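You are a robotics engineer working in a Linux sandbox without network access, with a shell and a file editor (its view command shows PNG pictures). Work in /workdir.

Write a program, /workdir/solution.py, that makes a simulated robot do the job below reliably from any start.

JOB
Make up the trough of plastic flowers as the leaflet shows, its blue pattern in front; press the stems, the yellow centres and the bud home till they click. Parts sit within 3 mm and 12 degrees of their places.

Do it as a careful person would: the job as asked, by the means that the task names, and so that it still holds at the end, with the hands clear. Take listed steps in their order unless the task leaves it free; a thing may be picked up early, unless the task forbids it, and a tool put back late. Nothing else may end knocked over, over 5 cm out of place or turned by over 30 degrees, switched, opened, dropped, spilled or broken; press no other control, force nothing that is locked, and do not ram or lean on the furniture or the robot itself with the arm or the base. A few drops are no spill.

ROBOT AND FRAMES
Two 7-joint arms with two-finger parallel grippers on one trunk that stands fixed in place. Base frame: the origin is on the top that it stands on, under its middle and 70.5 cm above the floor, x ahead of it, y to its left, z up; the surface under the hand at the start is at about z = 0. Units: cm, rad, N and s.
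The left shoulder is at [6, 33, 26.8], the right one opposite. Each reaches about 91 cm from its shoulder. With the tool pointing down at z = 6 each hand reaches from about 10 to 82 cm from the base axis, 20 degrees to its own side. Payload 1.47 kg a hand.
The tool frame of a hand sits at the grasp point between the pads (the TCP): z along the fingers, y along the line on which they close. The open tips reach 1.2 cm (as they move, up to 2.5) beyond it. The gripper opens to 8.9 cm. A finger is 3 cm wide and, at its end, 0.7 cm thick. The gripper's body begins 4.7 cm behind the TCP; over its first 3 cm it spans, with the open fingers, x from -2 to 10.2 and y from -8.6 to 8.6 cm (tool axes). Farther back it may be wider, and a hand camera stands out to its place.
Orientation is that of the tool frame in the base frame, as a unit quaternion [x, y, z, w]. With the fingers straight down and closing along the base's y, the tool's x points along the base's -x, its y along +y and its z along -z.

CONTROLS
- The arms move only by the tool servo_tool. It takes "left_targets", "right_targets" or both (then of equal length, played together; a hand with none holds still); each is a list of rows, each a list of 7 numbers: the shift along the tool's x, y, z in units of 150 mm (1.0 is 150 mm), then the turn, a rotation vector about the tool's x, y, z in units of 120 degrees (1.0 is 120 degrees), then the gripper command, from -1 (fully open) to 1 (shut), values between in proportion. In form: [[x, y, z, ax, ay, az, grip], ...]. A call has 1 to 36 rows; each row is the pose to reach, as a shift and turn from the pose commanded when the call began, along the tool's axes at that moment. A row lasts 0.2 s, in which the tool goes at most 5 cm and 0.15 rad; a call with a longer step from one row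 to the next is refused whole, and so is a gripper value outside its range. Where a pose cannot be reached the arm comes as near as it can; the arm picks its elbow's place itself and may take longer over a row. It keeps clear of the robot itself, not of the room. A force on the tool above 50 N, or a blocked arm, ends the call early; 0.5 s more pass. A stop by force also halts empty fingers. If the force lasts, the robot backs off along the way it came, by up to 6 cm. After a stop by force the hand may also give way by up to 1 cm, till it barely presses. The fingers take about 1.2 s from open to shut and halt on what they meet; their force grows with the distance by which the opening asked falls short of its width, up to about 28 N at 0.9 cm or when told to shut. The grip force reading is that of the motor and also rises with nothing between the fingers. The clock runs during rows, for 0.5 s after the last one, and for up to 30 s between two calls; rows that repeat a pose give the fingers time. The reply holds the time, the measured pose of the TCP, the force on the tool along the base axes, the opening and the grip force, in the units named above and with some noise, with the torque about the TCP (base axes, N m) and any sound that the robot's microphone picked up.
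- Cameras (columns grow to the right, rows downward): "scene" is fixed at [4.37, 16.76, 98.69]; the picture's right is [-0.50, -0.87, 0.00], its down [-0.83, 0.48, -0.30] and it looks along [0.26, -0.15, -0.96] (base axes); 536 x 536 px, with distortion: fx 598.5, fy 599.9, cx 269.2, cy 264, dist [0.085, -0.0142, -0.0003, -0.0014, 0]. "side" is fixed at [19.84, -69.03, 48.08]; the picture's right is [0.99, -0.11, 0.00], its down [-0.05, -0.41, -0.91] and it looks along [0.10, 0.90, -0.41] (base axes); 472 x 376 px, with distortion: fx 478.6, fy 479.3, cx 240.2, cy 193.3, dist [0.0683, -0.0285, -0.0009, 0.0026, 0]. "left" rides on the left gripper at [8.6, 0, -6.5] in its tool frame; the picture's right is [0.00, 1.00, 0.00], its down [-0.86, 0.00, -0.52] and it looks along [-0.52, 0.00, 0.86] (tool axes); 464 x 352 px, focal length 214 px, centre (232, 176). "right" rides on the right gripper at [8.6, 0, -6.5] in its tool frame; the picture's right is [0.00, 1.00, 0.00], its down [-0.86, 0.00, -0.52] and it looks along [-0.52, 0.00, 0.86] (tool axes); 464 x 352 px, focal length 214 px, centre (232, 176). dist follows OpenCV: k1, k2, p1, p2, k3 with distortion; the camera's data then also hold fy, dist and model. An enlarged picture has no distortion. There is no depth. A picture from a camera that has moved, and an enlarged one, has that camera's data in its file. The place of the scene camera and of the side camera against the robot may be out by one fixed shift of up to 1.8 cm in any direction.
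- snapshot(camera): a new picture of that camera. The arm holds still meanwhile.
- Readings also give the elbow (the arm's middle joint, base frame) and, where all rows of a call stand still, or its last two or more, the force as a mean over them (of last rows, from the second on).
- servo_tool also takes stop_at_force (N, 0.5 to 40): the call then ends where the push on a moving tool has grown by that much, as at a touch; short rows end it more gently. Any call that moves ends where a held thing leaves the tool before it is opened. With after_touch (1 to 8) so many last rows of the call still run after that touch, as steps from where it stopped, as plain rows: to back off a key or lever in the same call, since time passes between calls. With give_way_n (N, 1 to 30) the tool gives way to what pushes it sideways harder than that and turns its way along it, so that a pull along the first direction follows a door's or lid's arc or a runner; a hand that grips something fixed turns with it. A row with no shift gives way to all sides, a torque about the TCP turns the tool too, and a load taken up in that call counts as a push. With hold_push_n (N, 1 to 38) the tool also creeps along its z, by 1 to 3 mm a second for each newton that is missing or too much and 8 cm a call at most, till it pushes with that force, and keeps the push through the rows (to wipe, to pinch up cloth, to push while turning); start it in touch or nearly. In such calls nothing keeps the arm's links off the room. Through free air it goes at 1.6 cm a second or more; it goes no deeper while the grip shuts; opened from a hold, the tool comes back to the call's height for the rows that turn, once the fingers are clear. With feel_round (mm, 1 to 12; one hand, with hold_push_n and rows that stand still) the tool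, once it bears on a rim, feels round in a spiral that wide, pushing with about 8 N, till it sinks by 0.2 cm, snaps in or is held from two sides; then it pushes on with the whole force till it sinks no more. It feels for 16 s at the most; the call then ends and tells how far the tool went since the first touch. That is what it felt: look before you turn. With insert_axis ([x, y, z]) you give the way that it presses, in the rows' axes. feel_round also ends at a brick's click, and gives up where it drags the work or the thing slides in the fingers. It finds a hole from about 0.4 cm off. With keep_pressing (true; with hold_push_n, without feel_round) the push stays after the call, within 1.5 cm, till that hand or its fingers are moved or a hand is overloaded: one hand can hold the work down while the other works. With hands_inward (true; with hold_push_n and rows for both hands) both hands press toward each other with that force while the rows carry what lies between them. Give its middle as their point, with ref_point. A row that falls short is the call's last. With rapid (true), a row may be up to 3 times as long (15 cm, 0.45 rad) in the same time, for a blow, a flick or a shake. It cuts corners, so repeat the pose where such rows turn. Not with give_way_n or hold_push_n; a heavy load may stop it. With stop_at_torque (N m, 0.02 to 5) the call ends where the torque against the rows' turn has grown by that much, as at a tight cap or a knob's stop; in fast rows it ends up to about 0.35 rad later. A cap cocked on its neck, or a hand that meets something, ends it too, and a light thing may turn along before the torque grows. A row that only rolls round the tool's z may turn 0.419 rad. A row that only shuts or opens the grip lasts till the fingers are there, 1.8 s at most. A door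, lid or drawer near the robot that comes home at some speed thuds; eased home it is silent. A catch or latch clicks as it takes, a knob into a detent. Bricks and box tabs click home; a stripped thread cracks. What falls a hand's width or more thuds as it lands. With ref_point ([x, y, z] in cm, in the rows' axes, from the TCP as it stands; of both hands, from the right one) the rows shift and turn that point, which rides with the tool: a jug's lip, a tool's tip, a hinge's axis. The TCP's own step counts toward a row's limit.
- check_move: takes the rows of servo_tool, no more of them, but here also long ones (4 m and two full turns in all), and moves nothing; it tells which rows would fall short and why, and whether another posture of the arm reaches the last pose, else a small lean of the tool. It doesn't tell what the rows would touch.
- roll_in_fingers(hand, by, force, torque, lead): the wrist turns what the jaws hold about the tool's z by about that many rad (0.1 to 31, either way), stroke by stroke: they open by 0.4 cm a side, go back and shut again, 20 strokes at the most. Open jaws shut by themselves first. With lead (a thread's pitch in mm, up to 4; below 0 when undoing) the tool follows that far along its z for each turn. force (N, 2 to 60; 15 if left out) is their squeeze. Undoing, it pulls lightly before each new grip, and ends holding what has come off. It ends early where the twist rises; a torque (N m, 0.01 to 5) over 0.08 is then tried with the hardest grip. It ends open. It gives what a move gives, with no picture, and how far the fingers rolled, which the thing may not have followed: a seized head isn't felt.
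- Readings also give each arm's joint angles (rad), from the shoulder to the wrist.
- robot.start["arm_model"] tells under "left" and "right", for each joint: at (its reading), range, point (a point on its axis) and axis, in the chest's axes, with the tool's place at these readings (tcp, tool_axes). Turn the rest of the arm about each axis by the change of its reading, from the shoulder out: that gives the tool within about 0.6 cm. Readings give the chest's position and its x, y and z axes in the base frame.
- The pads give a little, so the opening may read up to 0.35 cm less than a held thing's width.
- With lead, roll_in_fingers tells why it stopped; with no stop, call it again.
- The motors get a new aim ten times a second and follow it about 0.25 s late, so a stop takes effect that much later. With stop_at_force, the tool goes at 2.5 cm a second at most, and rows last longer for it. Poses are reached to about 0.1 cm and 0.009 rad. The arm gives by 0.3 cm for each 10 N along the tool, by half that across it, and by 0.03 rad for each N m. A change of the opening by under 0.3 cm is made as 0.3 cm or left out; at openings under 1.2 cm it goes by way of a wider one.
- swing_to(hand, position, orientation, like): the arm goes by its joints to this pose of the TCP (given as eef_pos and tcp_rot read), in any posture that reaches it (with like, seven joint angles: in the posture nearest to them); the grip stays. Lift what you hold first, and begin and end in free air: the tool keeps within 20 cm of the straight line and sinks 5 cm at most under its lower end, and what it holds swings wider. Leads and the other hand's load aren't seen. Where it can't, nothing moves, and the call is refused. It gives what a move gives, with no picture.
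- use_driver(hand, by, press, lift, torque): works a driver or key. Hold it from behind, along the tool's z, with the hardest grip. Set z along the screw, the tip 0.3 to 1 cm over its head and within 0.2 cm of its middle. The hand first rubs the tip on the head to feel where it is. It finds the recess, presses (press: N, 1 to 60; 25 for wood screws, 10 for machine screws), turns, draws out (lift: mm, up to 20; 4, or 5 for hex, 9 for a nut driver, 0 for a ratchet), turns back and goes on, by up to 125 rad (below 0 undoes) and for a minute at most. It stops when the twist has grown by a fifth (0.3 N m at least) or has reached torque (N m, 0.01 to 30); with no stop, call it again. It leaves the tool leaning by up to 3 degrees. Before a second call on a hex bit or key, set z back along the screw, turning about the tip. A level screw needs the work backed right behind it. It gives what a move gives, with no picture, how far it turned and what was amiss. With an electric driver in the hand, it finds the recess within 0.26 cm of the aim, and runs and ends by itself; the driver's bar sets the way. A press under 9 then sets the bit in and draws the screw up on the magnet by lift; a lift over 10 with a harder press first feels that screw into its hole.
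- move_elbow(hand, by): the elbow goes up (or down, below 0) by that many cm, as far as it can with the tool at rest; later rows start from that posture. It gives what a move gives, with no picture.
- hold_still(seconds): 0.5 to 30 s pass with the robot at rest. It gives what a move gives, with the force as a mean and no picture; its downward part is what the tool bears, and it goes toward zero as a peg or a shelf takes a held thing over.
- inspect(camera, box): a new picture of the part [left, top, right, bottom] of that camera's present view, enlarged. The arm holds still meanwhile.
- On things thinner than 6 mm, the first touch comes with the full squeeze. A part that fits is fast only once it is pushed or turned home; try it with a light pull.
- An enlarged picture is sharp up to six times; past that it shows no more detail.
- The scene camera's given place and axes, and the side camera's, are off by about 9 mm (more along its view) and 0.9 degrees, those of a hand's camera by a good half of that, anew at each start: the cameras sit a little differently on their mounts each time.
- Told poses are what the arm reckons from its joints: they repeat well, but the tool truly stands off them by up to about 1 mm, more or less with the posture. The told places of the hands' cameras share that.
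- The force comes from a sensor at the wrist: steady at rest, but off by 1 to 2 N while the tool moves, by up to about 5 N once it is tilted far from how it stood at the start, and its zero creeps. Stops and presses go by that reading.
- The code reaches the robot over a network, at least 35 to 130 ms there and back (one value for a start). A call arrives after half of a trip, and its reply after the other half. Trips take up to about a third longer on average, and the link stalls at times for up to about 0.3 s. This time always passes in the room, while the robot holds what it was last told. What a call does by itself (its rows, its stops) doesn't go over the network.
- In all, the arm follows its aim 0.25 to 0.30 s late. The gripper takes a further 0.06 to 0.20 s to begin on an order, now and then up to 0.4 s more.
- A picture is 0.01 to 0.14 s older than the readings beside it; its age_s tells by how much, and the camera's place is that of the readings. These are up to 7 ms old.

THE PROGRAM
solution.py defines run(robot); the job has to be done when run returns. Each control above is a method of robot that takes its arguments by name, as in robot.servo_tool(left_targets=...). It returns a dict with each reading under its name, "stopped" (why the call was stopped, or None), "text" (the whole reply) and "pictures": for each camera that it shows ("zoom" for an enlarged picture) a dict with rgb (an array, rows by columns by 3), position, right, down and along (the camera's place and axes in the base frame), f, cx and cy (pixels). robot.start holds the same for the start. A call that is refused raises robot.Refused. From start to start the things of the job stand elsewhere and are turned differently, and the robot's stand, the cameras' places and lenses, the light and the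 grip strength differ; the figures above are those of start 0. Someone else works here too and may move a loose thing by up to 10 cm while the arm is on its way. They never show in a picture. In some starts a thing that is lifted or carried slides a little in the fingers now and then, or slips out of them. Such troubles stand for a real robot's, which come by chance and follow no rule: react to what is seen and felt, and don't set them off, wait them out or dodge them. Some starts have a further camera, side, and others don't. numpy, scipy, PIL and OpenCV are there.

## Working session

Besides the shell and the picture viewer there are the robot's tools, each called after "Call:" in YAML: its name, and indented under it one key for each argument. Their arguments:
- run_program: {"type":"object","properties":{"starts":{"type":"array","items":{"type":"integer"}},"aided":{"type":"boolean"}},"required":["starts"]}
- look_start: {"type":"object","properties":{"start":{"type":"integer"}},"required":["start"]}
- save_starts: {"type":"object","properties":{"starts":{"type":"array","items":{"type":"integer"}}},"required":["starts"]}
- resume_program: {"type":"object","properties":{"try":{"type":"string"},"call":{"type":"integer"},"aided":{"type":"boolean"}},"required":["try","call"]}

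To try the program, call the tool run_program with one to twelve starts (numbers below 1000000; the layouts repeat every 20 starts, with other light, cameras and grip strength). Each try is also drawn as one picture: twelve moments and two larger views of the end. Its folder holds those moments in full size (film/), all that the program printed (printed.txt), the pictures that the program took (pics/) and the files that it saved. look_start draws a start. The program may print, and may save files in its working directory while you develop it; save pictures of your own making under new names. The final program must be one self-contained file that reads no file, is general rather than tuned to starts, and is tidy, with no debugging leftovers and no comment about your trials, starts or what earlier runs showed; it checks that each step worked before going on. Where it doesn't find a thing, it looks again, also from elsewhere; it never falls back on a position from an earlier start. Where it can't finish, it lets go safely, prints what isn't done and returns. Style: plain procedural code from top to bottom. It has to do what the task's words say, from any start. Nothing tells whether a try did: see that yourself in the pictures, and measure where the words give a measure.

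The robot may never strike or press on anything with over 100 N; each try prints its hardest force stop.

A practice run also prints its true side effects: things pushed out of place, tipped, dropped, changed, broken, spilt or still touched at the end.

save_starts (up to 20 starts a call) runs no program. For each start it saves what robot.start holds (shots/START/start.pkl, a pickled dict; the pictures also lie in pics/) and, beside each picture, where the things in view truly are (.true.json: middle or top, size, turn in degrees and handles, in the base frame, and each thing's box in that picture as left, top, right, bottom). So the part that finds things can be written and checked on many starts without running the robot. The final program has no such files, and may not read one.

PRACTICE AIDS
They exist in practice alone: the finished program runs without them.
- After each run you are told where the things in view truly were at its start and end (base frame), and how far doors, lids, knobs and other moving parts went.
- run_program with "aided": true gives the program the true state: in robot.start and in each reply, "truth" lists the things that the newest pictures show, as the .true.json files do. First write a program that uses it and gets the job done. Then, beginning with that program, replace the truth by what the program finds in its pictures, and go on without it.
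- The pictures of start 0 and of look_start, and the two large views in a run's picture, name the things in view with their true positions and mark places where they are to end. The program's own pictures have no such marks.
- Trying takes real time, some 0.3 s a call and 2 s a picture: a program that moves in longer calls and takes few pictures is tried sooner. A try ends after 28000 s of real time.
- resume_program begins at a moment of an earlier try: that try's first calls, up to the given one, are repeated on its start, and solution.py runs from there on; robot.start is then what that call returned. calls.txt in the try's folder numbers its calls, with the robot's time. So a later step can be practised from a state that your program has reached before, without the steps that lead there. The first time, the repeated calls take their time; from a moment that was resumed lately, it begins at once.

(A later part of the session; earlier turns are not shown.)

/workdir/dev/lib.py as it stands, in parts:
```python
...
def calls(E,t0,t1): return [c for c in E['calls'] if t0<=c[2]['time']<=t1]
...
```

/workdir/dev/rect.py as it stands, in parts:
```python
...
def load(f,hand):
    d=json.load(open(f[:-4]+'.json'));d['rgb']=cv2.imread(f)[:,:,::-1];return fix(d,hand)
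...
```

Call:
run_program:
  starts: [212,213,214,215,216,217,218,219,202,209]

```text
start 212: the program ran to its end; ended at 4013 s after 2344 calls; force stops 0; side effects: none; picture: runs/039_start212/film.png
truly, at the start (base frame, cm): white flower trough middle [30.5, 13.0, 4.2], turned -90.0 degrees; leaf pair middle [25.6, 36.5, 1.7], turned -67.0 degrees; green calyx middle [18.2, 17.5, 0.9], turned -155.0 degrees; large red petal cup middle [21.1, -9.7, 2.0], turned -22.0 degrees; small red petal cup middle [20.3, -2.4, 1.8], turned 89.0 degrees; leaf pair middle [33.5, 35.5, 1.7], turned -90.0 degrees; green calyx middle [37.2, 27.4, 1.4], turned -139.0 degrees; large pink petal cup middle [31.1, -10.2, 2.0], turned 117.0 degrees; small pink petal cup middle [39.1, 12.3, 1.8], turned -103.0 degrees; leaf pair middle [42.5, 35.5, 1.7], turned -90.0 degrees; green calyx middle [44.5, 28.0, 1.4], turned -90.0 degrees; large orange petal cup middle [42.5, -9.8, 2.0], turned -90.0 degrees; small orange petal cup middle [44.5, -2.2, 1.8], turned -90.0 degrees; short green stem middle [44.0, 15.5, 6.7], turned 0.0 degrees; yellow flower centre middle [23.5, 4.6, 1.6], turned -140.0 degrees; long green stem middle [44.0, 10.5, 9.7], turned 0.0 degrees
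truly, at the end (base frame, cm): white flower trough middle [30.2, 13.5, 4.2], turned -90.0 degrees; leaf pair middle [30.3, 13.5, 9.4], turned -33.0 degrees; green calyx middle [30.2, 13.5, 19.3], turned -162.0 degrees; large red petal cup middle [30.3, 21.0, 15.1], turned -31.0 degrees; small red petal cup middle [30.2, 21.0, 15.5], turned 55.0 degrees; leaf pair middle [30.2, 6.0, 9.4], turned -24.0 degrees; green calyx middle [30.3, 21.0, 13.3], turned -90.0 degrees; large pink petal cup middle [30.2, 13.6, 21.1], turned -91.0 degrees; small pink petal cup middle [30.2, 13.5, 21.5], turned -90.0 degrees; leaf pair middle [30.2, 21.0, 9.4], turned -29.0 degrees; green calyx middle [30.2, 6.0, 16.3], turned -92.0 degrees; large orange petal cup middle [30.2, 5.9, 18.1], turned 28.0 degrees; small orange petal cup middle [30.2, 5.9, 18.5], turned -86.0 degrees; short green stem middle [30.3, 21.0, 10.4], turned 142.0 degrees; yellow flower centre middle [30.3, 21.0, 16.2], turned 25.0 degrees; long green stem middle [30.2, 13.5, 13.4], turned -103.0 degrees
green leaf: the leaf does not go on
green leaf: the leaf has turned in the fingers
green leaf: the green leaf is not where it was
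green leaf: the leaf does not go on
green leaf: the green leaf is not in the fingers
green leaf: the leaf has turned in the fingers
green leaf: the green leaf is not where it was
green calyx: the green calyx is not where it was
green calyx: the green calyx is not where it was
green calyx: no green calyx is in sight and within reach

start 213: the program ran to its end; ended at 2684 s after 1695 calls; force stops 0; side effects: none; picture: runs/039_start213/film.png
truly, at the start (base frame, cm): white flower trough middle [30.5, 13.0, 4.2], turned -90.0 degrees; leaf pair middle [20.5, 36.4, 1.7], turned -156.0 degrees; green calyx middle [20.3, 26.8, 1.4], turned 56.0 degrees; large red petal cup middle [19.6, -9.5, 2.0], turned -105.0 degrees; small red petal cup middle [21.2, 7.7, 1.8], turned -175.0 degrees; leaf pair middle [30.0, 35.7, 1.7], turned 139.0 degrees; green calyx middle [37.0, 29.0, 1.4], turned 42.0 degrees; large pink petal cup middle [29.5, -10.8, 2.0], turned -123.0 degrees; small pink petal cup middle [38.5, 14.4, 1.8], turned -166.0 degrees; leaf pair middle [42.5, 35.5, 1.7], turned -90.0 degrees; green calyx middle [44.5, 28.0, 1.4], turned -90.0 degrees; large orange petal cup middle [42.5, -9.8, 2.0], turned -90.0 degrees; small orange petal cup middle [44.5, -2.2, 1.8], turned -90.0 degrees; short green stem middle [44.0, 15.5, 6.7], turned 0.0 degrees; yellow flower centre middle [23.0, 20.6, 1.6], turned -175.0 degrees; long green stem middle [44.0, 10.5, 9.7], turned 0.0 degrees
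truly, at the end (base frame, cm): white flower trough middle [30.4, 13.0, 4.2], turned -90.0 degrees; leaf pair middle [30.4, 13.0, 9.4], turned 145.0 degrees; green calyx middle [30.4, 5.5, 16.3], turned 53.0 degrees; large red petal cup middle [30.5, 20.6, 15.1], turned -91.0 degrees; small red petal cup middle [30.4, 20.6, 15.5], turned -18.0 degrees; leaf pair middle [30.5, 20.6, 9.4], turned -35.0 degrees; green calyx middle [30.4, 20.6, 13.3], turned 54.0 degrees; large pink petal cup middle [30.4, 13.1, 21.1], turned -31.0 degrees; small pink petal cup middle [30.4, 13.1, 21.5], turned 123.0 degrees; leaf pair middle [30.3, 5.5, 9.4], turned -31.0 degrees; green calyx middle [30.4, 13.1, 19.3], turned -90.0 degrees; large orange petal cup middle [30.5, 5.6, 18.1], turned 149.0 degrees; small orange petal cup middle [30.4, 5.5, 18.5], turned -18.0 degrees; short green stem middle [30.4, 20.5, 10.4], turned 148.0 degrees; yellow flower centre middle [30.4, 20.5, 16.2], turned -84.0 degrees; long green stem middle [30.4, 13.0, 13.4], turned -87.0 degrees
green leaf: the leaf does not go on
green leaf: the leaf does not go on
pink large: the pink large is not in the fingers as it should be
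pink large: the pink large is not in the fingers as it should be

start 214: the program ran to its end; ended at 2801 s after 1589 calls; force stops 0; side effects: none; picture: runs/039_start214/film.png
truly, at the start (base frame, cm): white flower trough middle [30.5, 13.0, 4.2], turned -90.0 degrees; leaf pair middle [16.8, 35.0, 1.0], turned -80.0 degrees; green calyx middle [18.0, 23.0, 1.0], turned -169.0 degrees; large red petal cup middle [24.5, -9.8, 2.0], turned -90.0 degrees; small red petal cup middle [22.7, 3.5, 1.8], turned 177.0 degrees; leaf pair middle [33.5, 35.5, 1.7], turned -90.0 degrees; green calyx middle [38.8, 16.7, 1.4], turned 164.0 degrees; large pink petal cup middle [33.5, -9.8, 2.0], turned -90.0 degrees; small pink petal cup middle [38.1, -2.1, 1.8], turned 149.0 degrees; leaf pair middle [42.5, 35.5, 1.7], turned -90.0 degrees; green calyx middle [44.5, 28.0, 1.4], turned -90.0 degrees; large orange petal cup middle [43.6, -11.9, 2.0], turned -122.0 degrees; small orange petal cup middle [44.5, -2.2, 1.8], turned -90.0 degrees; short green stem middle [44.0, 15.5, 6.7], turned 0.0 degrees; yellow flower centre middle [21.5, -2.0, 1.6], turned -133.0 degrees; long green stem middle [44.0, 10.5, 9.7], turned 0.0 degrees
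truly, at the end (base frame, cm): white flower trough middle [30.5, 13.0, 4.2], turned -90.0 degrees; leaf pair middle [23.7, 35.8, 1.8], turned -107.0 degrees; green calyx middle [18.0, 23.0, 1.0], turned -169.0 degrees; large red petal cup middle [30.5, 20.5, 15.1], turned 29.0 degrees; small red petal cup middle [30.5, 20.5, 15.5], turned -91.0 degrees; leaf pair middle [30.5, 5.5, 9.4], turned 150.0 degrees; green calyx middle [30.5, 20.5, 13.3], turned -164.0 degrees; large pink petal cup middle [33.5, -9.8, 2.0], turned -90.0 degrees; small pink petal cup middle [38.1, -2.1, 1.8], turned 149.0 degrees; leaf pair middle [30.6, 20.5, 9.4], turned -32.0 degrees; green calyx middle [30.5, 5.4, 16.3], turned -91.0 degrees; large orange petal cup middle [30.5, 5.4, 18.1], turned 29.0 degrees; small orange petal cup middle [30.5, 5.4, 18.5], turned -163.0 degrees; short green stem middle [30.5, 20.5, 10.4], turned 155.0 degrees; yellow flower centre middle [30.5, 20.5, 16.2], turned 157.0 degrees; long green stem middle [30.5, 13.0, 13.4], turned 155.0 degrees
green short: the green leaf is not where it was
green leaf: the green leaf is not where it was
green leaf: no green leaf is in sight and within reach
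green leaf: no green leaf is in sight and within reach
green leaf: no green leaf is in sight and within reach
green leaf: no green leaf is in sight and within reach
green leaf: no green leaf is in sight and within reach
green leaf: no green leaf is in sight and within reach
Not done: the green leaf of hole 2.
Not done: the green calyx of hole 2.
Not done: the pink large of hole 2.
Not done: the pink small of hole 2.
Not done: the yellow centre of hole 2.

start 215: the program ran to its end; ended at 3590 s after 2249 calls; force stops 0; side effects: none; picture: runs/039_start215/film.png
truly, at the start (base frame, cm): white flower trough middle [19.9, 10.7, 4.2], turned -177.0 degrees; leaf pair middle [21.1, 30.3, 1.7], turned 22.0 degrees; green calyx middle [13.1, 22.0, 0.6], turned 38.0 degrees; large red petal cup middle [15.1, -16.0, 2.0], turned 87.0 degrees; small red petal cup middle [24.4, -7.7, 1.8], turned 142.0 degrees; leaf pair middle [28.5, 30.5, 1.7], turned -90.0 degrees; green calyx middle [28.9, 23.4, 1.4], turned -173.0 degrees; large pink petal cup middle [28.5, -14.8, 2.0], turned -90.0 degrees; small pink petal cup middle [32.9, -4.2, 1.8], turned 12.0 degrees; leaf pair middle [37.5, 30.5, 1.7], turned -90.0 degrees; green calyx middle [39.5, 23.0, 1.4], turned -90.0 degrees; large orange petal cup middle [37.5, -14.8, 2.0], turned -90.0 degrees; small orange petal cup middle [39.5, -7.2, 1.8], turned -90.0 degrees; short green stem middle [39.0, 10.5, 6.7], turned 0.0 degrees; yellow flower centre middle [23.9, 24.3, 1.6], turned -171.0 degrees; long green stem middle [39.0, 5.5, 9.7], turned 0.0 degrees
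truly, at the end (base frame, cm): white flower trough middle [25.5, 8.0, 4.2], turned -90.0 degrees; leaf pair middle [25.5, 7.9, 9.4], turned -30.0 degrees; green calyx middle [25.5, 7.9, 19.3], turned -18.0 degrees; large red petal cup middle [25.5, 15.5, 15.1], turned -31.0 degrees; small red petal cup middle [25.5, 15.4, 15.5], turned -19.0 degrees; leaf pair middle [25.5, 0.4, 9.4], turned -30.0 degrees; green calyx middle [25.6, 15.4, 13.3], turned -164.0 degrees; large pink petal cup middle [25.5, 7.9, 21.1], turned -151.0 degrees; small pink petal cup middle [25.4, 7.9, 21.5], turned -18.0 degrees; leaf pair middle [25.5, 15.4, 9.4], turned -31.0 degrees; green calyx middle [25.4, 0.5, 16.3], turned 120.0 degrees; large orange petal cup middle [37.5, -14.8, 2.0], turned -90.0 degrees; small orange petal cup middle [39.6, -7.2, 1.8], turned -91.0 degrees; short green stem middle [25.5, 15.5, 10.4], turned 61.0 degrees; yellow flower centre middle [25.5, 8.0, 22.2], turned 84.0 degrees; long green stem middle [25.5, 8.0, 13.4], turned -123.0 degrees
green calyx: the green calyx is not in the fingers
green calyx: the green calyx does not sit as it should
green calyx: the green calyx is not in the fingers
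green calyx: the green calyx does not sit as it should
green calyx: the green calyx does not sit as it should
green calyx: the green calyx does not sit as it should
green calyx: the green calyx does not sit as it should
Not done: the green calyx of hole 3.
Not done: the orange large of hole 3.
Not done: the orange small of hole 3.
Not done: the yellow centre of hole 3.

start 216: the program ran to its end; ended at 6767 s after 3553 calls; force stops 0; side effects: none; picture: runs/039_start216/film.png
truly, at the start (base frame, cm): white flower trough middle [30.5, 13.0, 4.2], turned -90.0 degrees; leaf pair middle [21.3, 36.1, 1.7], turned 82.0 degrees; green calyx middle [23.0, 22.7, 1.4], turned 112.0 degrees; large red petal cup middle [24.5, -9.8, 2.0], turned -90.0 degrees; small red petal cup middle [19.2, 3.1, 1.8], turned 106.0 degrees; leaf pair middle [33.5, 35.5, 1.7], turned -90.0 degrees; green calyx middle [38.2, 26.0, 1.4], turned 110.0 degrees; large pink petal cup middle [33.5, -9.8, 2.0], turned -90.0 degrees; small pink petal cup middle [38.0, 10.8, 1.8], turned 93.0 degrees; leaf pair middle [42.5, 35.5, 1.7], turned -90.0 degrees; green calyx middle [45.2, 26.5, 1.4], turned 35.0 degrees; large orange petal cup middle [42.7, -11.9, 2.0], turned -41.0 degrees; small orange petal cup middle [45.7, -2.9, 1.8], turned -173.0 degrees; short green stem middle [44.0, 15.5, 6.7], turned 0.0 degrees; yellow flower centre middle [19.4, -4.3, 1.6], turned 81.0 degrees; long green stem middle [44.0, 10.5, 9.7], turned 0.0 degrees
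truly, at the end (base frame, cm): white flower trough middle [30.5, 13.1, 4.2], turned -90.0 degrees; leaf pair middle [21.3, 36.1, 1.7], turned 82.0 degrees; green calyx middle [23.0, 22.7, 1.4], turned 112.0 degrees; large red petal cup middle [30.4, 20.6, 15.1], turned 28.0 degrees; small red petal cup middle [30.5, 20.6, 15.5], turned -164.0 degrees; leaf pair middle [30.5, 20.5, 9.4], turned 158.0 degrees; green calyx middle [30.5, 20.6, 13.3], turned 126.0 degrees; large pink petal cup middle [33.5, -9.8, 2.0], turned -90.0 degrees; small pink petal cup middle [38.0, 10.8, 1.8], turned 93.0 degrees; leaf pair middle [30.4, 5.6, 9.4], turned -33.0 degrees; green calyx middle [30.4, 5.6, 16.3], turned 54.0 degrees; large orange petal cup middle [30.4, 5.6, 18.1], turned -31.0 degrees; small orange petal cup middle [45.7, -2.9, 1.8], turned -173.0 degrees; short green stem middle [30.5, 20.6, 10.4], turned 138.0 degrees; yellow flower centre middle [22.2, -2.5, 1.8], turned -83.0 degrees; long green stem middle [30.5, 13.1, 13.4], turned 136.0 degrees
green leaf: the leaf does not go on
green leaf: the green leaf does not sit as it should
green leaf: no hold for the leaf could be settled on
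green leaf: no hold for the leaf could be settled on
green leaf: no hold for the leaf could be settled on
green leaf: no hold for the leaf could be settled on
green leaf: no hold for the leaf could be settled on
green leaf: no hold for the leaf could be settled on
green leaf: no hold for the leaf could be settled on
orange large: the orange large does not sit as it should
orange large: the orange large is not where it was
orange large: the orange large is not where it was
orange large: no orange large is in sight and within reach
orange large: the orange large is not where it was
orange large: the orange large is not where it was
orange large: the orange large is not where it was
red small: the orange large is not where it was
red small: the orange large is not where it was
red small: the red small does not sit as it should
red small: no red small is in sight and within reach
red small: no red small is in sight and within reach
red small: no red small is in sight and within reach
red small: no red small is in sight and within reach
green bud: the orange large is not where it was
green bud: the orange large is not where it was
green bud: the orange large is not where it was
Not done: the green leaf of hole 2.
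Not done: the green calyx of hole 2.
Not done: the orange large of hole 3.
Not done: the pink large of hole 2.
Not done: the red small of hole 1.
Not done: the orange small of hole 3.
Not done: the pink small of hole 2.
Not done: the yellow centre of hole 1.
Not done: the yellow centre of hole 3.
Not done: the yellow centre of hole 2.

start 217: the program ran to its end; ended at 3548 s after 2069 calls; force stops 0; side effects: none; picture: runs/039_start217/film.png
truly, at the start (base frame, cm): white flower trough middle [30.5, 13.0, 4.2], turned -90.0 degrees; leaf pair middle [27.8, 36.6, 1.7], turned 125.0 degrees; green calyx middle [19.3, 29.8, 1.4], turned 62.0 degrees; large red petal cup middle [24.5, -9.8, 2.0], turned -90.0 degrees; small red petal cup middle [25.4, -2.9, 1.8], turned 106.0 degrees; leaf pair middle [33.5, 35.5, 1.7], turned -90.0 degrees; green calyx middle [34.1, 28.4, 1.4], turned 153.0 degrees; large pink petal cup middle [32.7, -10.7, 2.0], turned 11.0 degrees; small pink petal cup middle [32.9, -2.7, 1.8], turned -33.0 degrees; leaf pair middle [42.5, 35.5, 1.7], turned -90.0 degrees; green calyx middle [44.5, 28.0, 1.4], turned -90.0 degrees; large orange petal cup middle [49.2, -13.0, 1.5], turned 5.0 degrees; small orange petal cup middle [44.5, -2.2, 1.8], turned -90.0 degrees; short green stem middle [44.0, 15.5, 6.7], turned 0.0 degrees; yellow flower centre middle [25.6, 26.4, 1.6], turned 121.0 degrees; long green stem middle [44.0, 10.5, 9.7], turned 0.0 degrees
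truly, at the end (base frame, cm): white flower trough middle [30.6, 13.0, 4.2], turned -90.0 degrees; leaf pair middle [30.6, 20.5, 9.4], turned -30.0 degrees; green calyx middle [30.6, 13.1, 19.3], turned 12.0 degrees; large red petal cup middle [30.5, 20.5, 15.1], turned -152.0 degrees; small red petal cup middle [30.5, 20.5, 15.5], turned -16.0 degrees; leaf pair middle [30.5, 13.0, 9.4], turned 151.0 degrees; green calyx middle [30.6, 20.5, 13.3], turned -163.0 degrees; large pink petal cup middle [32.7, -10.7, 2.0], turned 11.0 degrees; small pink petal cup middle [32.9, -2.7, 1.8], turned -33.0 degrees; leaf pair middle [30.5, 5.5, 9.4], turned -30.0 degrees; green calyx middle [30.6, 5.5, 16.3], turned -91.0 degrees; large orange petal cup middle [30.6, 5.6, 18.1], turned -31.0 degrees; small orange petal cup middle [30.5, 5.6, 18.5], turned -91.0 degrees; short green stem middle [30.6, 20.5, 10.4], turned -33.0 degrees; yellow flower centre middle [30.6, 20.5, 16.2], turned 59.0 degrees; long green stem middle [30.6, 13.0, 13.4], turned -93.0 degrees
green short: the fingers met something on their way to the centre
green short: the fingers met something on their way to the centre
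green short: the yellow centre is not in the fingers
green short: the right arm was stopped on its way
green leaf: the leaf does not go on
green leaf: the leaf does not go on
green leaf: the leaf does not go on
green leaf: the leaf has turned in the fingers
green calyx: the green calyx is not in the fingers
green calyx: no green calyx is in sight and within reach
green calyx: no green calyx is in sight and within reach
green calyx: no green calyx is in sight and within reach
green calyx: no green calyx is in sight and within reach
green calyx: no green calyx is in sight and within reach
green calyx: no green calyx is in sight and within reach
Not done: the green calyx of hole 2.
Not done: the pink large of hole 2.
Not done: the pink small of hole 2.
Not done: the yellow centre of hole 2.

start 218: the program ran to its end; ended at 3945 s after 2314 calls; force stops 0; side effects: none; picture: runs/039_start218/film.png
truly, at the start (base frame, cm): white flower trough middle [30.5, 23.0, 4.2], turned -90.0 degrees; leaf pair middle [17.5, 46.2, 0.9], turned 25.0 degrees; green calyx middle [29.6, 43.4, 1.4], turned 90.0 degrees; large red petal cup middle [24.5, 0.2, 2.0], turned -90.0 degrees; small red petal cup middle [17.5, 33.9, 1.1], turned -148.0 degrees; leaf pair middle [33.5, 45.5, 1.7], turned -90.0 degrees; green calyx middle [33.2, 37.8, 1.4], turned 133.0 degrees; large pink petal cup middle [33.5, 0.2, 2.0], turned -90.0 degrees; small pink petal cup middle [35.5, 7.8, 1.8], turned -90.0 degrees; leaf pair middle [39.6, 46.3, 1.7], turned 132.0 degrees; green calyx middle [45.7, 34.8, 1.4], turned 77.0 degrees; large orange petal cup middle [42.5, 0.2, 2.0], turned -90.0 degrees; small orange petal cup middle [44.5, 7.8, 1.8], turned -90.0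 degrees; short green stem middle [44.0, 25.5, 6.7], turned 0.0 degrees; yellow flower centre middle [20.2, 41.1, 1.6], turned -106.0 degrees; long green stem middle [44.0, 20.5, 9.7], turned 0.0 degrees
truly, at the end (base frame, cm): white flower trough middle [30.6, 23.0, 4.2], turned -90.0 degrees; leaf pair middle [30.6, 23.0, 9.4], turned 146.0 degrees; green calyx middle [30.6, 23.0, 19.3], turned 125.0 degrees; large red petal cup middle [30.6, 30.5, 15.1], turned 89.0 degrees; small red petal cup middle [30.6, 30.6, 15.5], turned -164.0 degrees; leaf pair middle [30.6, 15.5, 9.4], turned -31.0 degrees; green calyx middle [30.6, 15.5, 16.3], turned 125.0 degrees; large pink petal cup middle [30.5, 23.0, 21.1], turned -90.0 degrees; small pink petal cup middle [30.6, 23.0, 21.5], turned 49.0 degrees; leaf pair middle [30.6, 30.5, 9.4], turned 149.0 degrees; green calyx middle [30.6, 30.5, 13.3], turned 54.0 degrees; large orange petal cup middle [30.5, 15.5, 18.1], turned 29.0 degrees; small orange petal cup middle [30.5, 15.5, 18.5], turned -18.0 degrees; short green stem middle [30.6, 30.5, 10.4], turned 152.0 degrees; yellow flower centre middle [30.6, 15.5, 19.2], turned 170.0 degrees; long green stem middle [30.6, 23.0, 13.4], turned 139.0 degrees
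green short: the yellow centre is not in the fingers
green leaf: the leaf does not go on
green leaf: the green leaf is not in the fingers
green leaf: the green leaf is not in the fingers
red small: no hold for the small could be settled on
red small: no hold for the small could be settled on

start 219: the program ran to its end; ended at 2200 s after 1375 calls; force stops 0; side effects: none; picture: runs/039_start219/film.png
truly, at the start (base frame, cm): white flower trough middle [30.5, 8.0, 4.2], turned -90.0 degrees; leaf pair middle [21.3, 30.2, 1.7], turned -113.0 degrees; green calyx middle [23.5, 10.0, 1.4], turned 5.0 degrees; large red petal cup middle [24.5, -14.8, 2.0], turned -90.0 degrees; small red petal cup middle [18.1, 0.6, 1.4], turned -143.0 degrees; leaf pair middle [29.8, 30.0, 1.7], turned -28.0 degrees; green calyx middle [39.3, 5.1, 1.4], turned -94.0 degrees; large pink petal cup middle [33.5, -14.8, 2.0], turned -90.0 degrees; small pink petal cup middle [39.1, -0.8, 1.8], turned -166.0 degrees; leaf pair middle [42.5, 30.5, 1.7], turned -90.0 degrees; green calyx middle [44.5, 23.0, 1.4], turned -90.0 degrees; large orange petal cup middle [46.1, -17.6, 2.0], turned 87.0 degrees; small orange petal cup middle [45.5, -10.7, 1.8], turned -164.0 degrees; short green stem middle [44.0, 10.5, 6.7], turned 0.0 degrees; yellow flower centre middle [19.4, -7.6, 1.6], turned -102.0 degrees; long green stem middle [44.0, 5.5, 9.7], turned 0.0 degrees
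truly, at the end (base frame, cm): white flower trough middle [30.5, 8.0, 4.2], turned -90.0 degrees; leaf pair middle [30.6, 8.0, 9.4], turned -29.0 degrees; green calyx middle [30.5, 0.5, 16.3], turned 54.0 degrees; large red petal cup middle [30.4, 15.4, 15.1], turned 89.0 degrees; small red petal cup middle [30.4, 15.4, 15.5], turned -19.0 degrees; leaf pair middle [30.5, 15.4, 9.4], turned -30.0 degrees; green calyx middle [30.5, 7.9, 19.3], turned -16.0 degrees; large pink petal cup middle [30.5, 7.9, 21.1], turned 30.0 degrees; small pink petal cup middle [30.5, 7.9, 21.5], turned -90.0 degrees; leaf pair middle [30.6, 0.4, 9.4], turned -29.0 degrees; green calyx middle [30.5, 15.4, 13.3], turned -90.0 degrees; large orange petal cup middle [30.5, 0.4, 18.1], turned 89.0 degrees; small orange petal cup middle [30.5, 0.5, 18.5], turned -165.0 degrees; short green stem middle [30.5, 15.5, 10.4], turned 149.0 degrees; yellow flower centre middle [30.5, 8.0, 22.2], turned -163.0 degrees; long green stem middle [30.5, 8.0, 13.4], turned -58.0 degrees

start 202: the program ran to its end; ended at 3857 s after 2277 calls; force stops 0; side effects: none; picture: runs/039_start202/film.png
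truly, at the start (base frame, cm): white flower trough middle [30.5, 18.0, 4.2], turned -90.0 degrees; leaf pair middle [18.1, 39.7, 0.9], turned -178.0 degrees; green calyx middle [18.2, 29.9, 0.6], turned 165.0 degrees; large red petal cup middle [24.5, -4.8, 2.0], turned -90.0 degrees; small red petal cup middle [19.2, 5.5, 1.8], turned -123.0 degrees; leaf pair middle [33.5, 40.5, 1.7], turned -90.0 degrees; green calyx middle [39.5, 27.5, 1.4], turned 81.0 degrees; large pink petal cup middle [33.5, -4.8, 2.0], turned -90.0 degrees; small pink petal cup middle [34.2, 2.5, 1.8], turned 11.0 degrees; leaf pair middle [42.5, 40.5, 1.7], turned -90.0 degrees; green calyx middle [44.4, 30.0, 1.4], turned -5.0 degrees; large orange petal cup middle [42.5, -4.8, 2.0], turned -90.0 degrees; small orange petal cup middle [44.5, 2.8, 1.8], turned -90.0 degrees; short green stem middle [44.0, 20.5, 6.7], turned 0.0 degrees; yellow flower centre middle [23.3, 10.7, 1.6], turned -134.0 degrees; long green stem middle [44.0, 15.5, 9.7], turned 0.0 degrees
truly, at the end (base frame, cm): white flower trough middle [30.4, 17.8, 4.2], turned -90.0 degrees; leaf pair middle [30.5, 17.8, 9.4], turned 155.0 degrees; green calyx middle [18.2, 29.9, 0.6], turned 165.0 degrees; large red petal cup middle [30.6, 25.3, 15.1], turned 29.0 degrees; small red petal cup middle [30.5, 25.2, 15.5], turned -163.0 degrees; leaf pair middle [30.4, 25.3, 9.4], turned -30.0 degrees; green calyx middle [30.5, 25.3, 13.3], turned 124.0 degrees; large pink petal cup middle [33.5, -4.8, 2.0], turned -90.0 degrees; small pink petal cup middle [34.0, 2.6, 1.8], turned 11.0 degrees; leaf pair middle [30.5, 10.3, 9.4], turned -34.0 degrees; green calyx middle [30.4, 10.2, 16.3], turned 53.0 degrees; large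 orange petal cup middle [30.4, 10.2, 18.1], turned 30.0 degrees; small orange petal cup middle [30.4, 10.3, 18.5], turned -158.0 degrees; short green stem middle [30.5, 25.3, 10.4], turned 146.0 degrees; yellow flower centre middle [23.4, 10.7, 1.6], turned -134.0 degrees; long green stem middle [30.4, 17.8, 13.4], turned 160.0 degrees
green leaf: the leaf does not go on
green leaf: the leaf does not go on
green leaf: the leaf cannot be brought to its place in this hold
green leaf: the leaf cannot be brought to its place in this hold
green leaf: no hold for the leaf could be settled on
green leaf: the leaf has turned in the fingers
green calyx: the green calyx does not sit as it should
green calyx: there is no hold for the green calyx
green calyx: no green calyx is in sight and within reach
green calyx: no green calyx is in sight and within reach
green calyx: no green calyx is in sight and within reach
green calyx: no green calyx is in sight and within reach
green calyx: no green calyx is in sight and within reach
green calyx: no green calyx is in sight and within reach
Not done: the green calyx of hole 2.
Not done: the pink large of hole 2.
Not done: the pink small of hole 2.
Not done: the yellow centre of hole 2.

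start 209: the program ran to its end; ended at 3328 s after 2176 calls; force stops 0; side effects: none; picture: runs/039_start209/film.png
truly, at the start (base frame, cm): white flower trough middle [30.5, 8.0, 4.2], turned -90.0 degrees; leaf pair middle [24.5, 30.5, 1.7], turned -90.0 degrees; green calyx middle [18.1, 5.5, 0.9], turned 120.0 degrees; large red petal cup middle [18.0, -16.1, 1.5], turned 36.0 degrees; small red petal cup middle [18.3, -4.0, 1.5], turned -65.0 degrees; leaf pair middle [33.5, 30.5, 1.7], turned -90.0 degrees; green calyx middle [39.6, 2.0, 1.4], turned 56.0 degrees; large pink petal cup middle [33.5, -14.8, 2.0], turned -90.0 degrees; small pink petal cup middle [35.5, -7.2, 1.8], turned -90.0 degrees; leaf pair middle [42.5, 30.5, 1.7], turned -90.0 degrees; green calyx middle [44.5, 23.0, 1.4], turned -90.0 degrees; large orange petal cup middle [42.5, -14.8, 2.0], turned -90.0 degrees; small orange petal cup middle [44.5, -5.6, 1.8], turned -13.0 degrees; short green stem middle [44.0, 10.5, 6.7], turned 0.0 degrees; yellow flower centre middle [25.4, 24.5, 1.6], turned 122.0 degrees; long green stem middle [44.0, 5.5, 9.7], turned 0.0 degrees
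truly, at the end (base frame, cm): white flower trough middle [30.5, 8.0, 4.2], turned -90.0 degrees; leaf pair middle [30.6, 8.0, 9.4], turned 149.0 degrees; green calyx middle [30.5, 7.9, 19.3], turned -17.0 degrees; large red petal cup middle [30.6, 15.5, 15.1], turned 32.0 degrees; small red petal cup middle [30.6, 15.4, 15.5], turned -18.0 degrees; leaf pair middle [30.6, 0.5, 9.4], turned 149.0 degrees; green calyx middle [30.5, 15.5, 13.3], turned -15.0 degrees; large pink petal cup middle [30.5, 7.9, 21.1], turned 30.0 degrees; small pink petal cup middle [30.5, 7.9, 21.5], turned -164.0 degrees; leaf pair middle [30.6, 15.5, 9.4], turned 148.0 degrees; green calyx middle [30.6, 0.5, 16.3], turned 54.0 degrees; large orange petal cup middle [42.5, -14.8, 2.0], turned -90.0 degrees; small orange petal cup middle [44.5, -5.6, 1.8], turned -13.0 degrees; short green stem middle [30.6, 15.5, 10.4], turned 167.0 degrees; yellow flower centre middle [30.5, 8.0, 22.2], turned -25.0 degrees; long green stem middle [30.5, 8.0, 13.4], turned -90.0 degrees
green leaf: the green leaf is not in the fingers
green calyx: the green calyx is not in the fingers
green calyx: the green calyx does not sit as it should
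green calyx: the green calyx does not sit as it should
green calyx: the green calyx does not sit as it should
green calyx: the top of the stem was not found
green calyx: the top of the stem was not found
green calyx: the green calyx does not sit as it should
Not done: the green calyx of hole 3.
Not done: the orange large of hole 3.
Not done: the orange small of hole 3.
Not done: the yellow centre of hole 3.
```

```bash
cd /workdir; ls runs/039_start215 | head; ls runs/039_start215/pics | wc -l; ls runs/039_start215/pics | tail -4; cat runs/039_start215/pics/$(ls runs/039_start215/pics | grep json | tail -1) | cut -c1-600; tail -3 runs/039_start215/calls.txt
```

```text
calls.txt
film
film.png
pics
printed.txt
solution.py
786
995_zoom.json
995_zoom.png
998_zoom.json
998_zoom.png
{"position": [25.17, 2.47, 30.03], "right": [-0.865, -0.5017, -0.0064], "down": [-0.4322, 0.7386, 0.5175], "along": [-0.2549, 0.4503, -0.8557], "f": 717.7, "cx": 356.4, "cy": 458.4, "age_s": 0.08}
2247 3583.1 s servo_tool
2248 3584.8 s servo_tool
2249 3589.5 s servo_tool
```

```bash
cd /workdir; cat > dev/aim.py <<'EOF'
import sys,json,glob,re,cv2,numpy as np
def aimed(n,P,tol=1.6,maxd=30,run='039'):
    out=[];T={int(l.split()[0]):float(l.split()[1]) for l in open(f'/workdir/runs/{run}_start{n}/calls.txt')}
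    for f in sorted(glob.glob(f'/workdir/runs/{run}_start{n}/pics/*_zoom.json'),key=lambda f:int(re.findall(r'(\d+)_zoom',f)[0])):
        d=json.load(open(f));R=np.array([d['right'],d['down'],d['along']]);s=R@(np.array(P)-d['position'])
        if s[2]<2 or np.linalg.norm(s)>maxd: continue
        u=s[:2]/s[2]*d['f']+[d['cx'],d['cy']];k=int(re.findall(r'(\d+)_zoom',f)[0])
        if np.linalg.norm(u-[232,176])*s[2]/d['f']<tol: out.append((k,T.get(k,0),f[:-4]+'png',d))
    return out
def sheet(items,cols,scale,out='/workdir/dev/v.png'):
    ims=[]
    for k,t,f,d in items:
        im=cv2.resize(cv2.imread(f),(int(464*scale),int(352*scale)),interpolation=cv2.INTER_AREA);cv2.putText(im,f'{k} {t:.0f}',(2,12),0,0.42,(0,255,255),1);ims.append(im)
    while len(ims)%cols: ims.append(ims[0]*0)
    cv2.imwrite(out,np.vstack([np.hstack(ims[j:j+cols]) for j in range(0,len(ims),cols)]))
if __name__=='__main__':
    A=aimed(int(sys.argv[1]),[float(x) for x in sys.argv[2:5]],float(sys.argv[5]));print([(k,round(t)) for k,t,_,_ in A])
    sheet(A[int(sys.argv[6]):][:24],6,0.42)
EOF
python dev/aim.py 209 30.6 0.5 16.3 1.2 0
```

```text
[(540, 864), (543, 868), (984, 1576), (987, 1579), (1038, 1643), (1041, 1646), (1147, 1811), (1150, 1823), (1215, 1904), (1227, 1920), (1340, 2104), (1343, 2111), (1408, 2194), (1411, 2197), (1439, 2230), (1500, 2333), (1547, 2437), (1550, 2440), (1654, 2611), (1657, 2617), (1716, 2700)]
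```

View /workdir/dev/v.png

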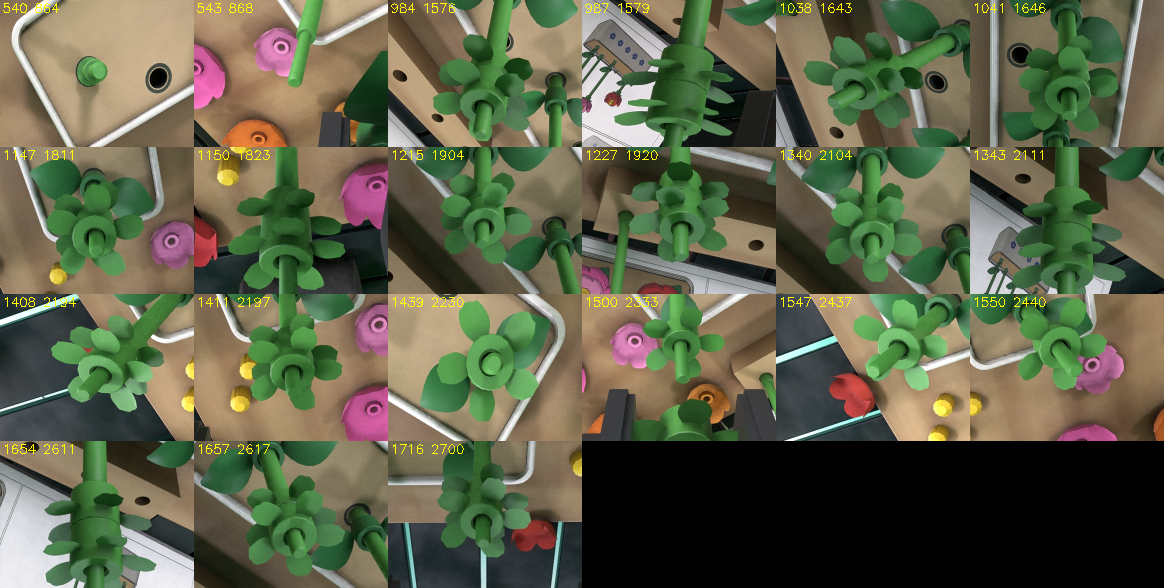

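```bash
cd /workdir; grep -n -A14 "^def gripping" src/30_move.py | cut -c1-190; grep -n -A42 "^def go_to" src/30_move.py | cut -d- -f2- | cut -c1-170; cat > /tmp/s.py <<'EOF'
exec(open('/workdir/dev/aim.py').read().split("if __name__")[0])
def span(n,t0,t1):
    T={int(l.split()[0]):float(l.split()[1]) for l in open(f'/workdir/runs/039_start{n}/calls.txt')};o=[]
    for f in sorted(glob.glob(f'/workdir/runs/039_start{n}/pics/*_zoom.json'),key=lambda f:int(re.findall(r'(\d+)_zoom',f)[0])):
        k=int(re.findall(r'(\d+)_zoom',f)[0])
        if t0<=T.get(k,0)<=t1: o.append((k,T[k],f[:-4]+'png',json.load(open(f))))
    return o
if __name__=='__main__':
    A=span(209,1250,1470);print([(k,round(t),round(d['position'][2])) for k,t,_,d in A]);A=[a for a in A if a[3]['position'][2]<37];sheet(A[:18],6,0.4)
EOF
python /tmp/s.py
```

```text
213:def gripping(hand):
214-    return opening(hand) > 0.35 and NOW['read'][hand + '_grasp_force'] > 2
215-
216-
217-def check_grip(hand):
218-    load = ARMS[hand]['load']
219-    if load is not None and not gripping(hand):
220-        ARMS[hand]['load'] = None
221-        forget(load)
222-        raise Lost(f"the {load['colour']} {load['kind']} is not in the fingers")
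223-
224-
225-def rows_for(hand, steps):
226-    """The arguments that take the tool through these steps from its present pose."""
227-    grip = np.clip(1 - 2 * ARMS[hand]['gap'] / WIDEST, -1, 1)
334:def go_to(hand, poses, gap=None):
    """Go to the first pose, in a posture from which the arm can glide through the others; returns whether the robot agrees."""
    park(HANDS[hand == 'left'])
    around = surroundings(hand, all_but())
    if gap is not None:
        if hand_room([tool(hand)], hand_balls(gap), around)[0] < 1:
            slide(hand, 4 * UP, stop_at_force=8)
        set_gap(hand, gap)
    goals, costs = best_postures(hand, poses, around)
    if not len(goals):
        return False

    def cost(joints):
        return min([np.inf, *best_postures(hand, poses, around, joints[None])[1]])

    return swing(hand, goals, lambda joints: cost(joints) < costs[0] + 1.5) and cost(joints_now(hand)) < np.inf and in_reach(hand, poses)


def can_glide(hand, poses, around, room=0.8):
    """Whether the hand, with what it holds, can go straight through these poses from where it is."""
    poses = [tool(hand), *poses]
    path = [pose for a, b in zip(poses, poses[1:]) for pose in straight(a, b, 1)]
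    return (hand_room(path, carried_balls(hand), around, 1.5).min() >= room
            and len(best_postures(hand, poses, around, joints_now(hand)[None])[0]) > 0)
[(800, 1250, 27), (822, 1291, 13), (825, 1305, 13), (828, 1310, 13), (836, 1317, 13), (845, 1328, 38), (848, 1332, 38), (851, 1336, 38), (854, 1339, 38), (865, 1366, 38), (868, 1370, 38), (871, 1380, 38), (874, 1384, 38), (883, 1396, 24), (887, 1402, 24), (896, 1415, 24), (899, 1419, 24), (906, 1437, 28), (909, 1445, 28)]
```

View /workdir/dev/v.png

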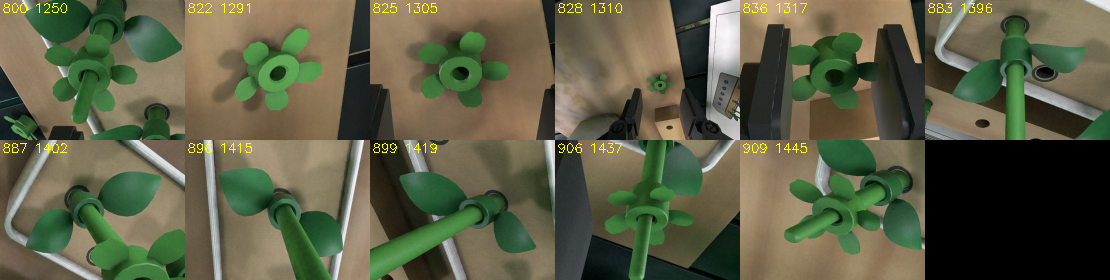

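```bash
cd /workdir; grep -n -A22 "^def in_reach" src/30_move.py | cut -d- -f2- | cut -c1-170 | head -12;  grep -n -A36 "^def swing(" src/30_move.py | cut -d- -f2- | cut -c1-170 | sed '/^def park/,$d'
cat > /tmp/s2.py <<'EOF'
exec(open('/tmp/s.py').read().split("if __name__")[0])
A=aimed(216,[21.3,36.1,1.7],1.5,25);print(len(A),[(round(t),*np.round(d['position']).astype(int).tolist()) for k,t,_,d in A][:14])
L=[l.split() for l in open('/workdir/runs/039_start216/calls.txt')];t0=A[0][1]-30
print(''.join({'servo_tool':'.','check_move':'c','swing_to':'S','inspect':'I','hold_still':'','snapshot':'P','move_elbow':'E'}[l[3]]+('!' if len(l)>4 else '') for l in L if t0<float(l[1])<t0+520))
B=aimed(216,[30.4,5.6,18.1],1.0);C=aimed(216,[30.5,20.6,15.5],0.8);print([(k,round(t)) for k,t,_,_ in B],[(k,round(t)) for k,t,_,_ in C])
D=aimed(214,[23.7,35.8,1.8],2,28);E=aimed(202,[18.2,29.9,0.6],1.5,28);print([(k,round(t)) for k,t,_,_ in D],[(k,round(t)) for k,t,_,_ in E])
B=[b for b in B if b[1]>3500]
sheet(A[:2]+B[:8]+C[-4:]+D[:2]+E[-2:],6,0.42)
EOF
python /tmp/s2.py
```

```text
329:def in_reach(hand, poses):
    """Whether the robot says that it can glide through these poses."""
    return 'fall short' not in order('check_move', **rows_for(hand, inv(tool(hand)) @ poses))['text']


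def go_to(hand, poses, gap=None):
    """Go to the first pose, in a posture from which the arm can glide through the others; returns whether the robot agrees."""
    park(HANDS[hand == 'left'])
    around = surroundings(hand, all_but())
    if gap is not None:
        if hand_room([tool(hand)], hand_balls(gap), around)[0] < 1:
            slide(hand, 4 * UP, stop_at_force=8)
304:def swing(hand, goals, will_do):
    """Go through free air to the first of these postures that there is a way to, or to another that will do as well; returns whether it did."""
    around = surroundings(hand, all_but())
    ways = (find_way(hand, goal, around, patience) for patience, goal in product((250, 600, 2000), goals[:32:8]))
    return any(way and travel(hand, way, around, will_do) for way in ways)


def choose_parking(farthest):
    """Each arm waits to its own side; the left one turns as far from the bench as its shoulder has room for, up to this angle."""
    ARMS['right']['park'] = np.array([-0.4, -0.6, 0, 2.0, 0, 1.7, 0]) * ARMS['right']['signs']
    sweep = np.array([[turn, -0.2, 0, 1.3, 0, 2.0, 0] for turn in np.arange(0.85, farthest, 0.2)]) * ARMS['left']['signs']
    room = arm_room('left', sweep, surroundings('left', [], parked=True))
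    ARMS['left']['park'] = sweep[np.flatnonzero(np.r_[True, (np.minimum.accumulate(room) > 2.3)[1:]])[-1]]


def is_parked(hand):
    return apart(tool(hand), tool_at(hand, ARMS[hand]['park']))[0] < 3


Traceback (most recent call last):
  File "/tmp/s2.py", line 1, in <module>
    exec(open('/tmp/s.py').read().split("if __name__")[0])
    ~~~~^^^^^^^^^^^^^^^^^^^^^^^^^^^^^^^^^^^^^^^^^^^^^^^^^^
  File "<string>", line 1
    exec(open('/workdir/dev/aim.py').read().split("
                                                  ^
SyntaxError: unterminated string literal (detected at line 1)
```

View /workdir/dev/v.png

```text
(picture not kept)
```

```bash
cd /workdir; sed -i "1s/.*/import sys;sys.path.insert(0,'\/workdir\/dev');from aim import */" /tmp/s2.py; python /tmp/s2.py | cut -c1-900
```

```text
11 [(1798, 20, 18, 13), (2057, 20, 18, 13), (2553, 20, 18, 13), (2860, 21, 26, 13), (3150, 20, 28, 14), (3286, 26, 22, 14), (3299, 26, 22, 20), (3521, 20, 18, 14), (3947, 21, 28, 17), (4082, 26, 22, 14), (4093, 21, 27, 17)]
.S.S..S.S.S..S.S.S..c..I.I.I.I...S.S.S...c..I.I.I.I...S.S.S.S.S.....c.I.I.I.....S.S.S..S..S.S.S.Sc.I.I.I..S.S.S.S.S..S.S.S....c......S.S......c...S....S.S.S..S.S.S.S....c.....S.S.S..S...S.Sc.I.I.I.S.S.S..S.S.S.S.S.S..c..I.I.I
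[(917, 1502), (920, 1508), (2283, 4384), (2286, 4391), (2395, 4567), (2398, 4570), (2414, 4608), (2481, 4745)] [(607, 954), (610, 956), (670, 1031), (690, 1068), (873, 1387), (2234, 4319), (2237, 4323), (2336, 4468), (2339, 4471), (2352, 4494), (3055, 5833), (3058, 5837), (3069, 5854), (3072, 5856)]
[(133, 232), (142, 241), (146, 252), (258, 464), (271, 479)] [(98, 196), (102, 200), (1541, 2512), (1544, 2544)]
```

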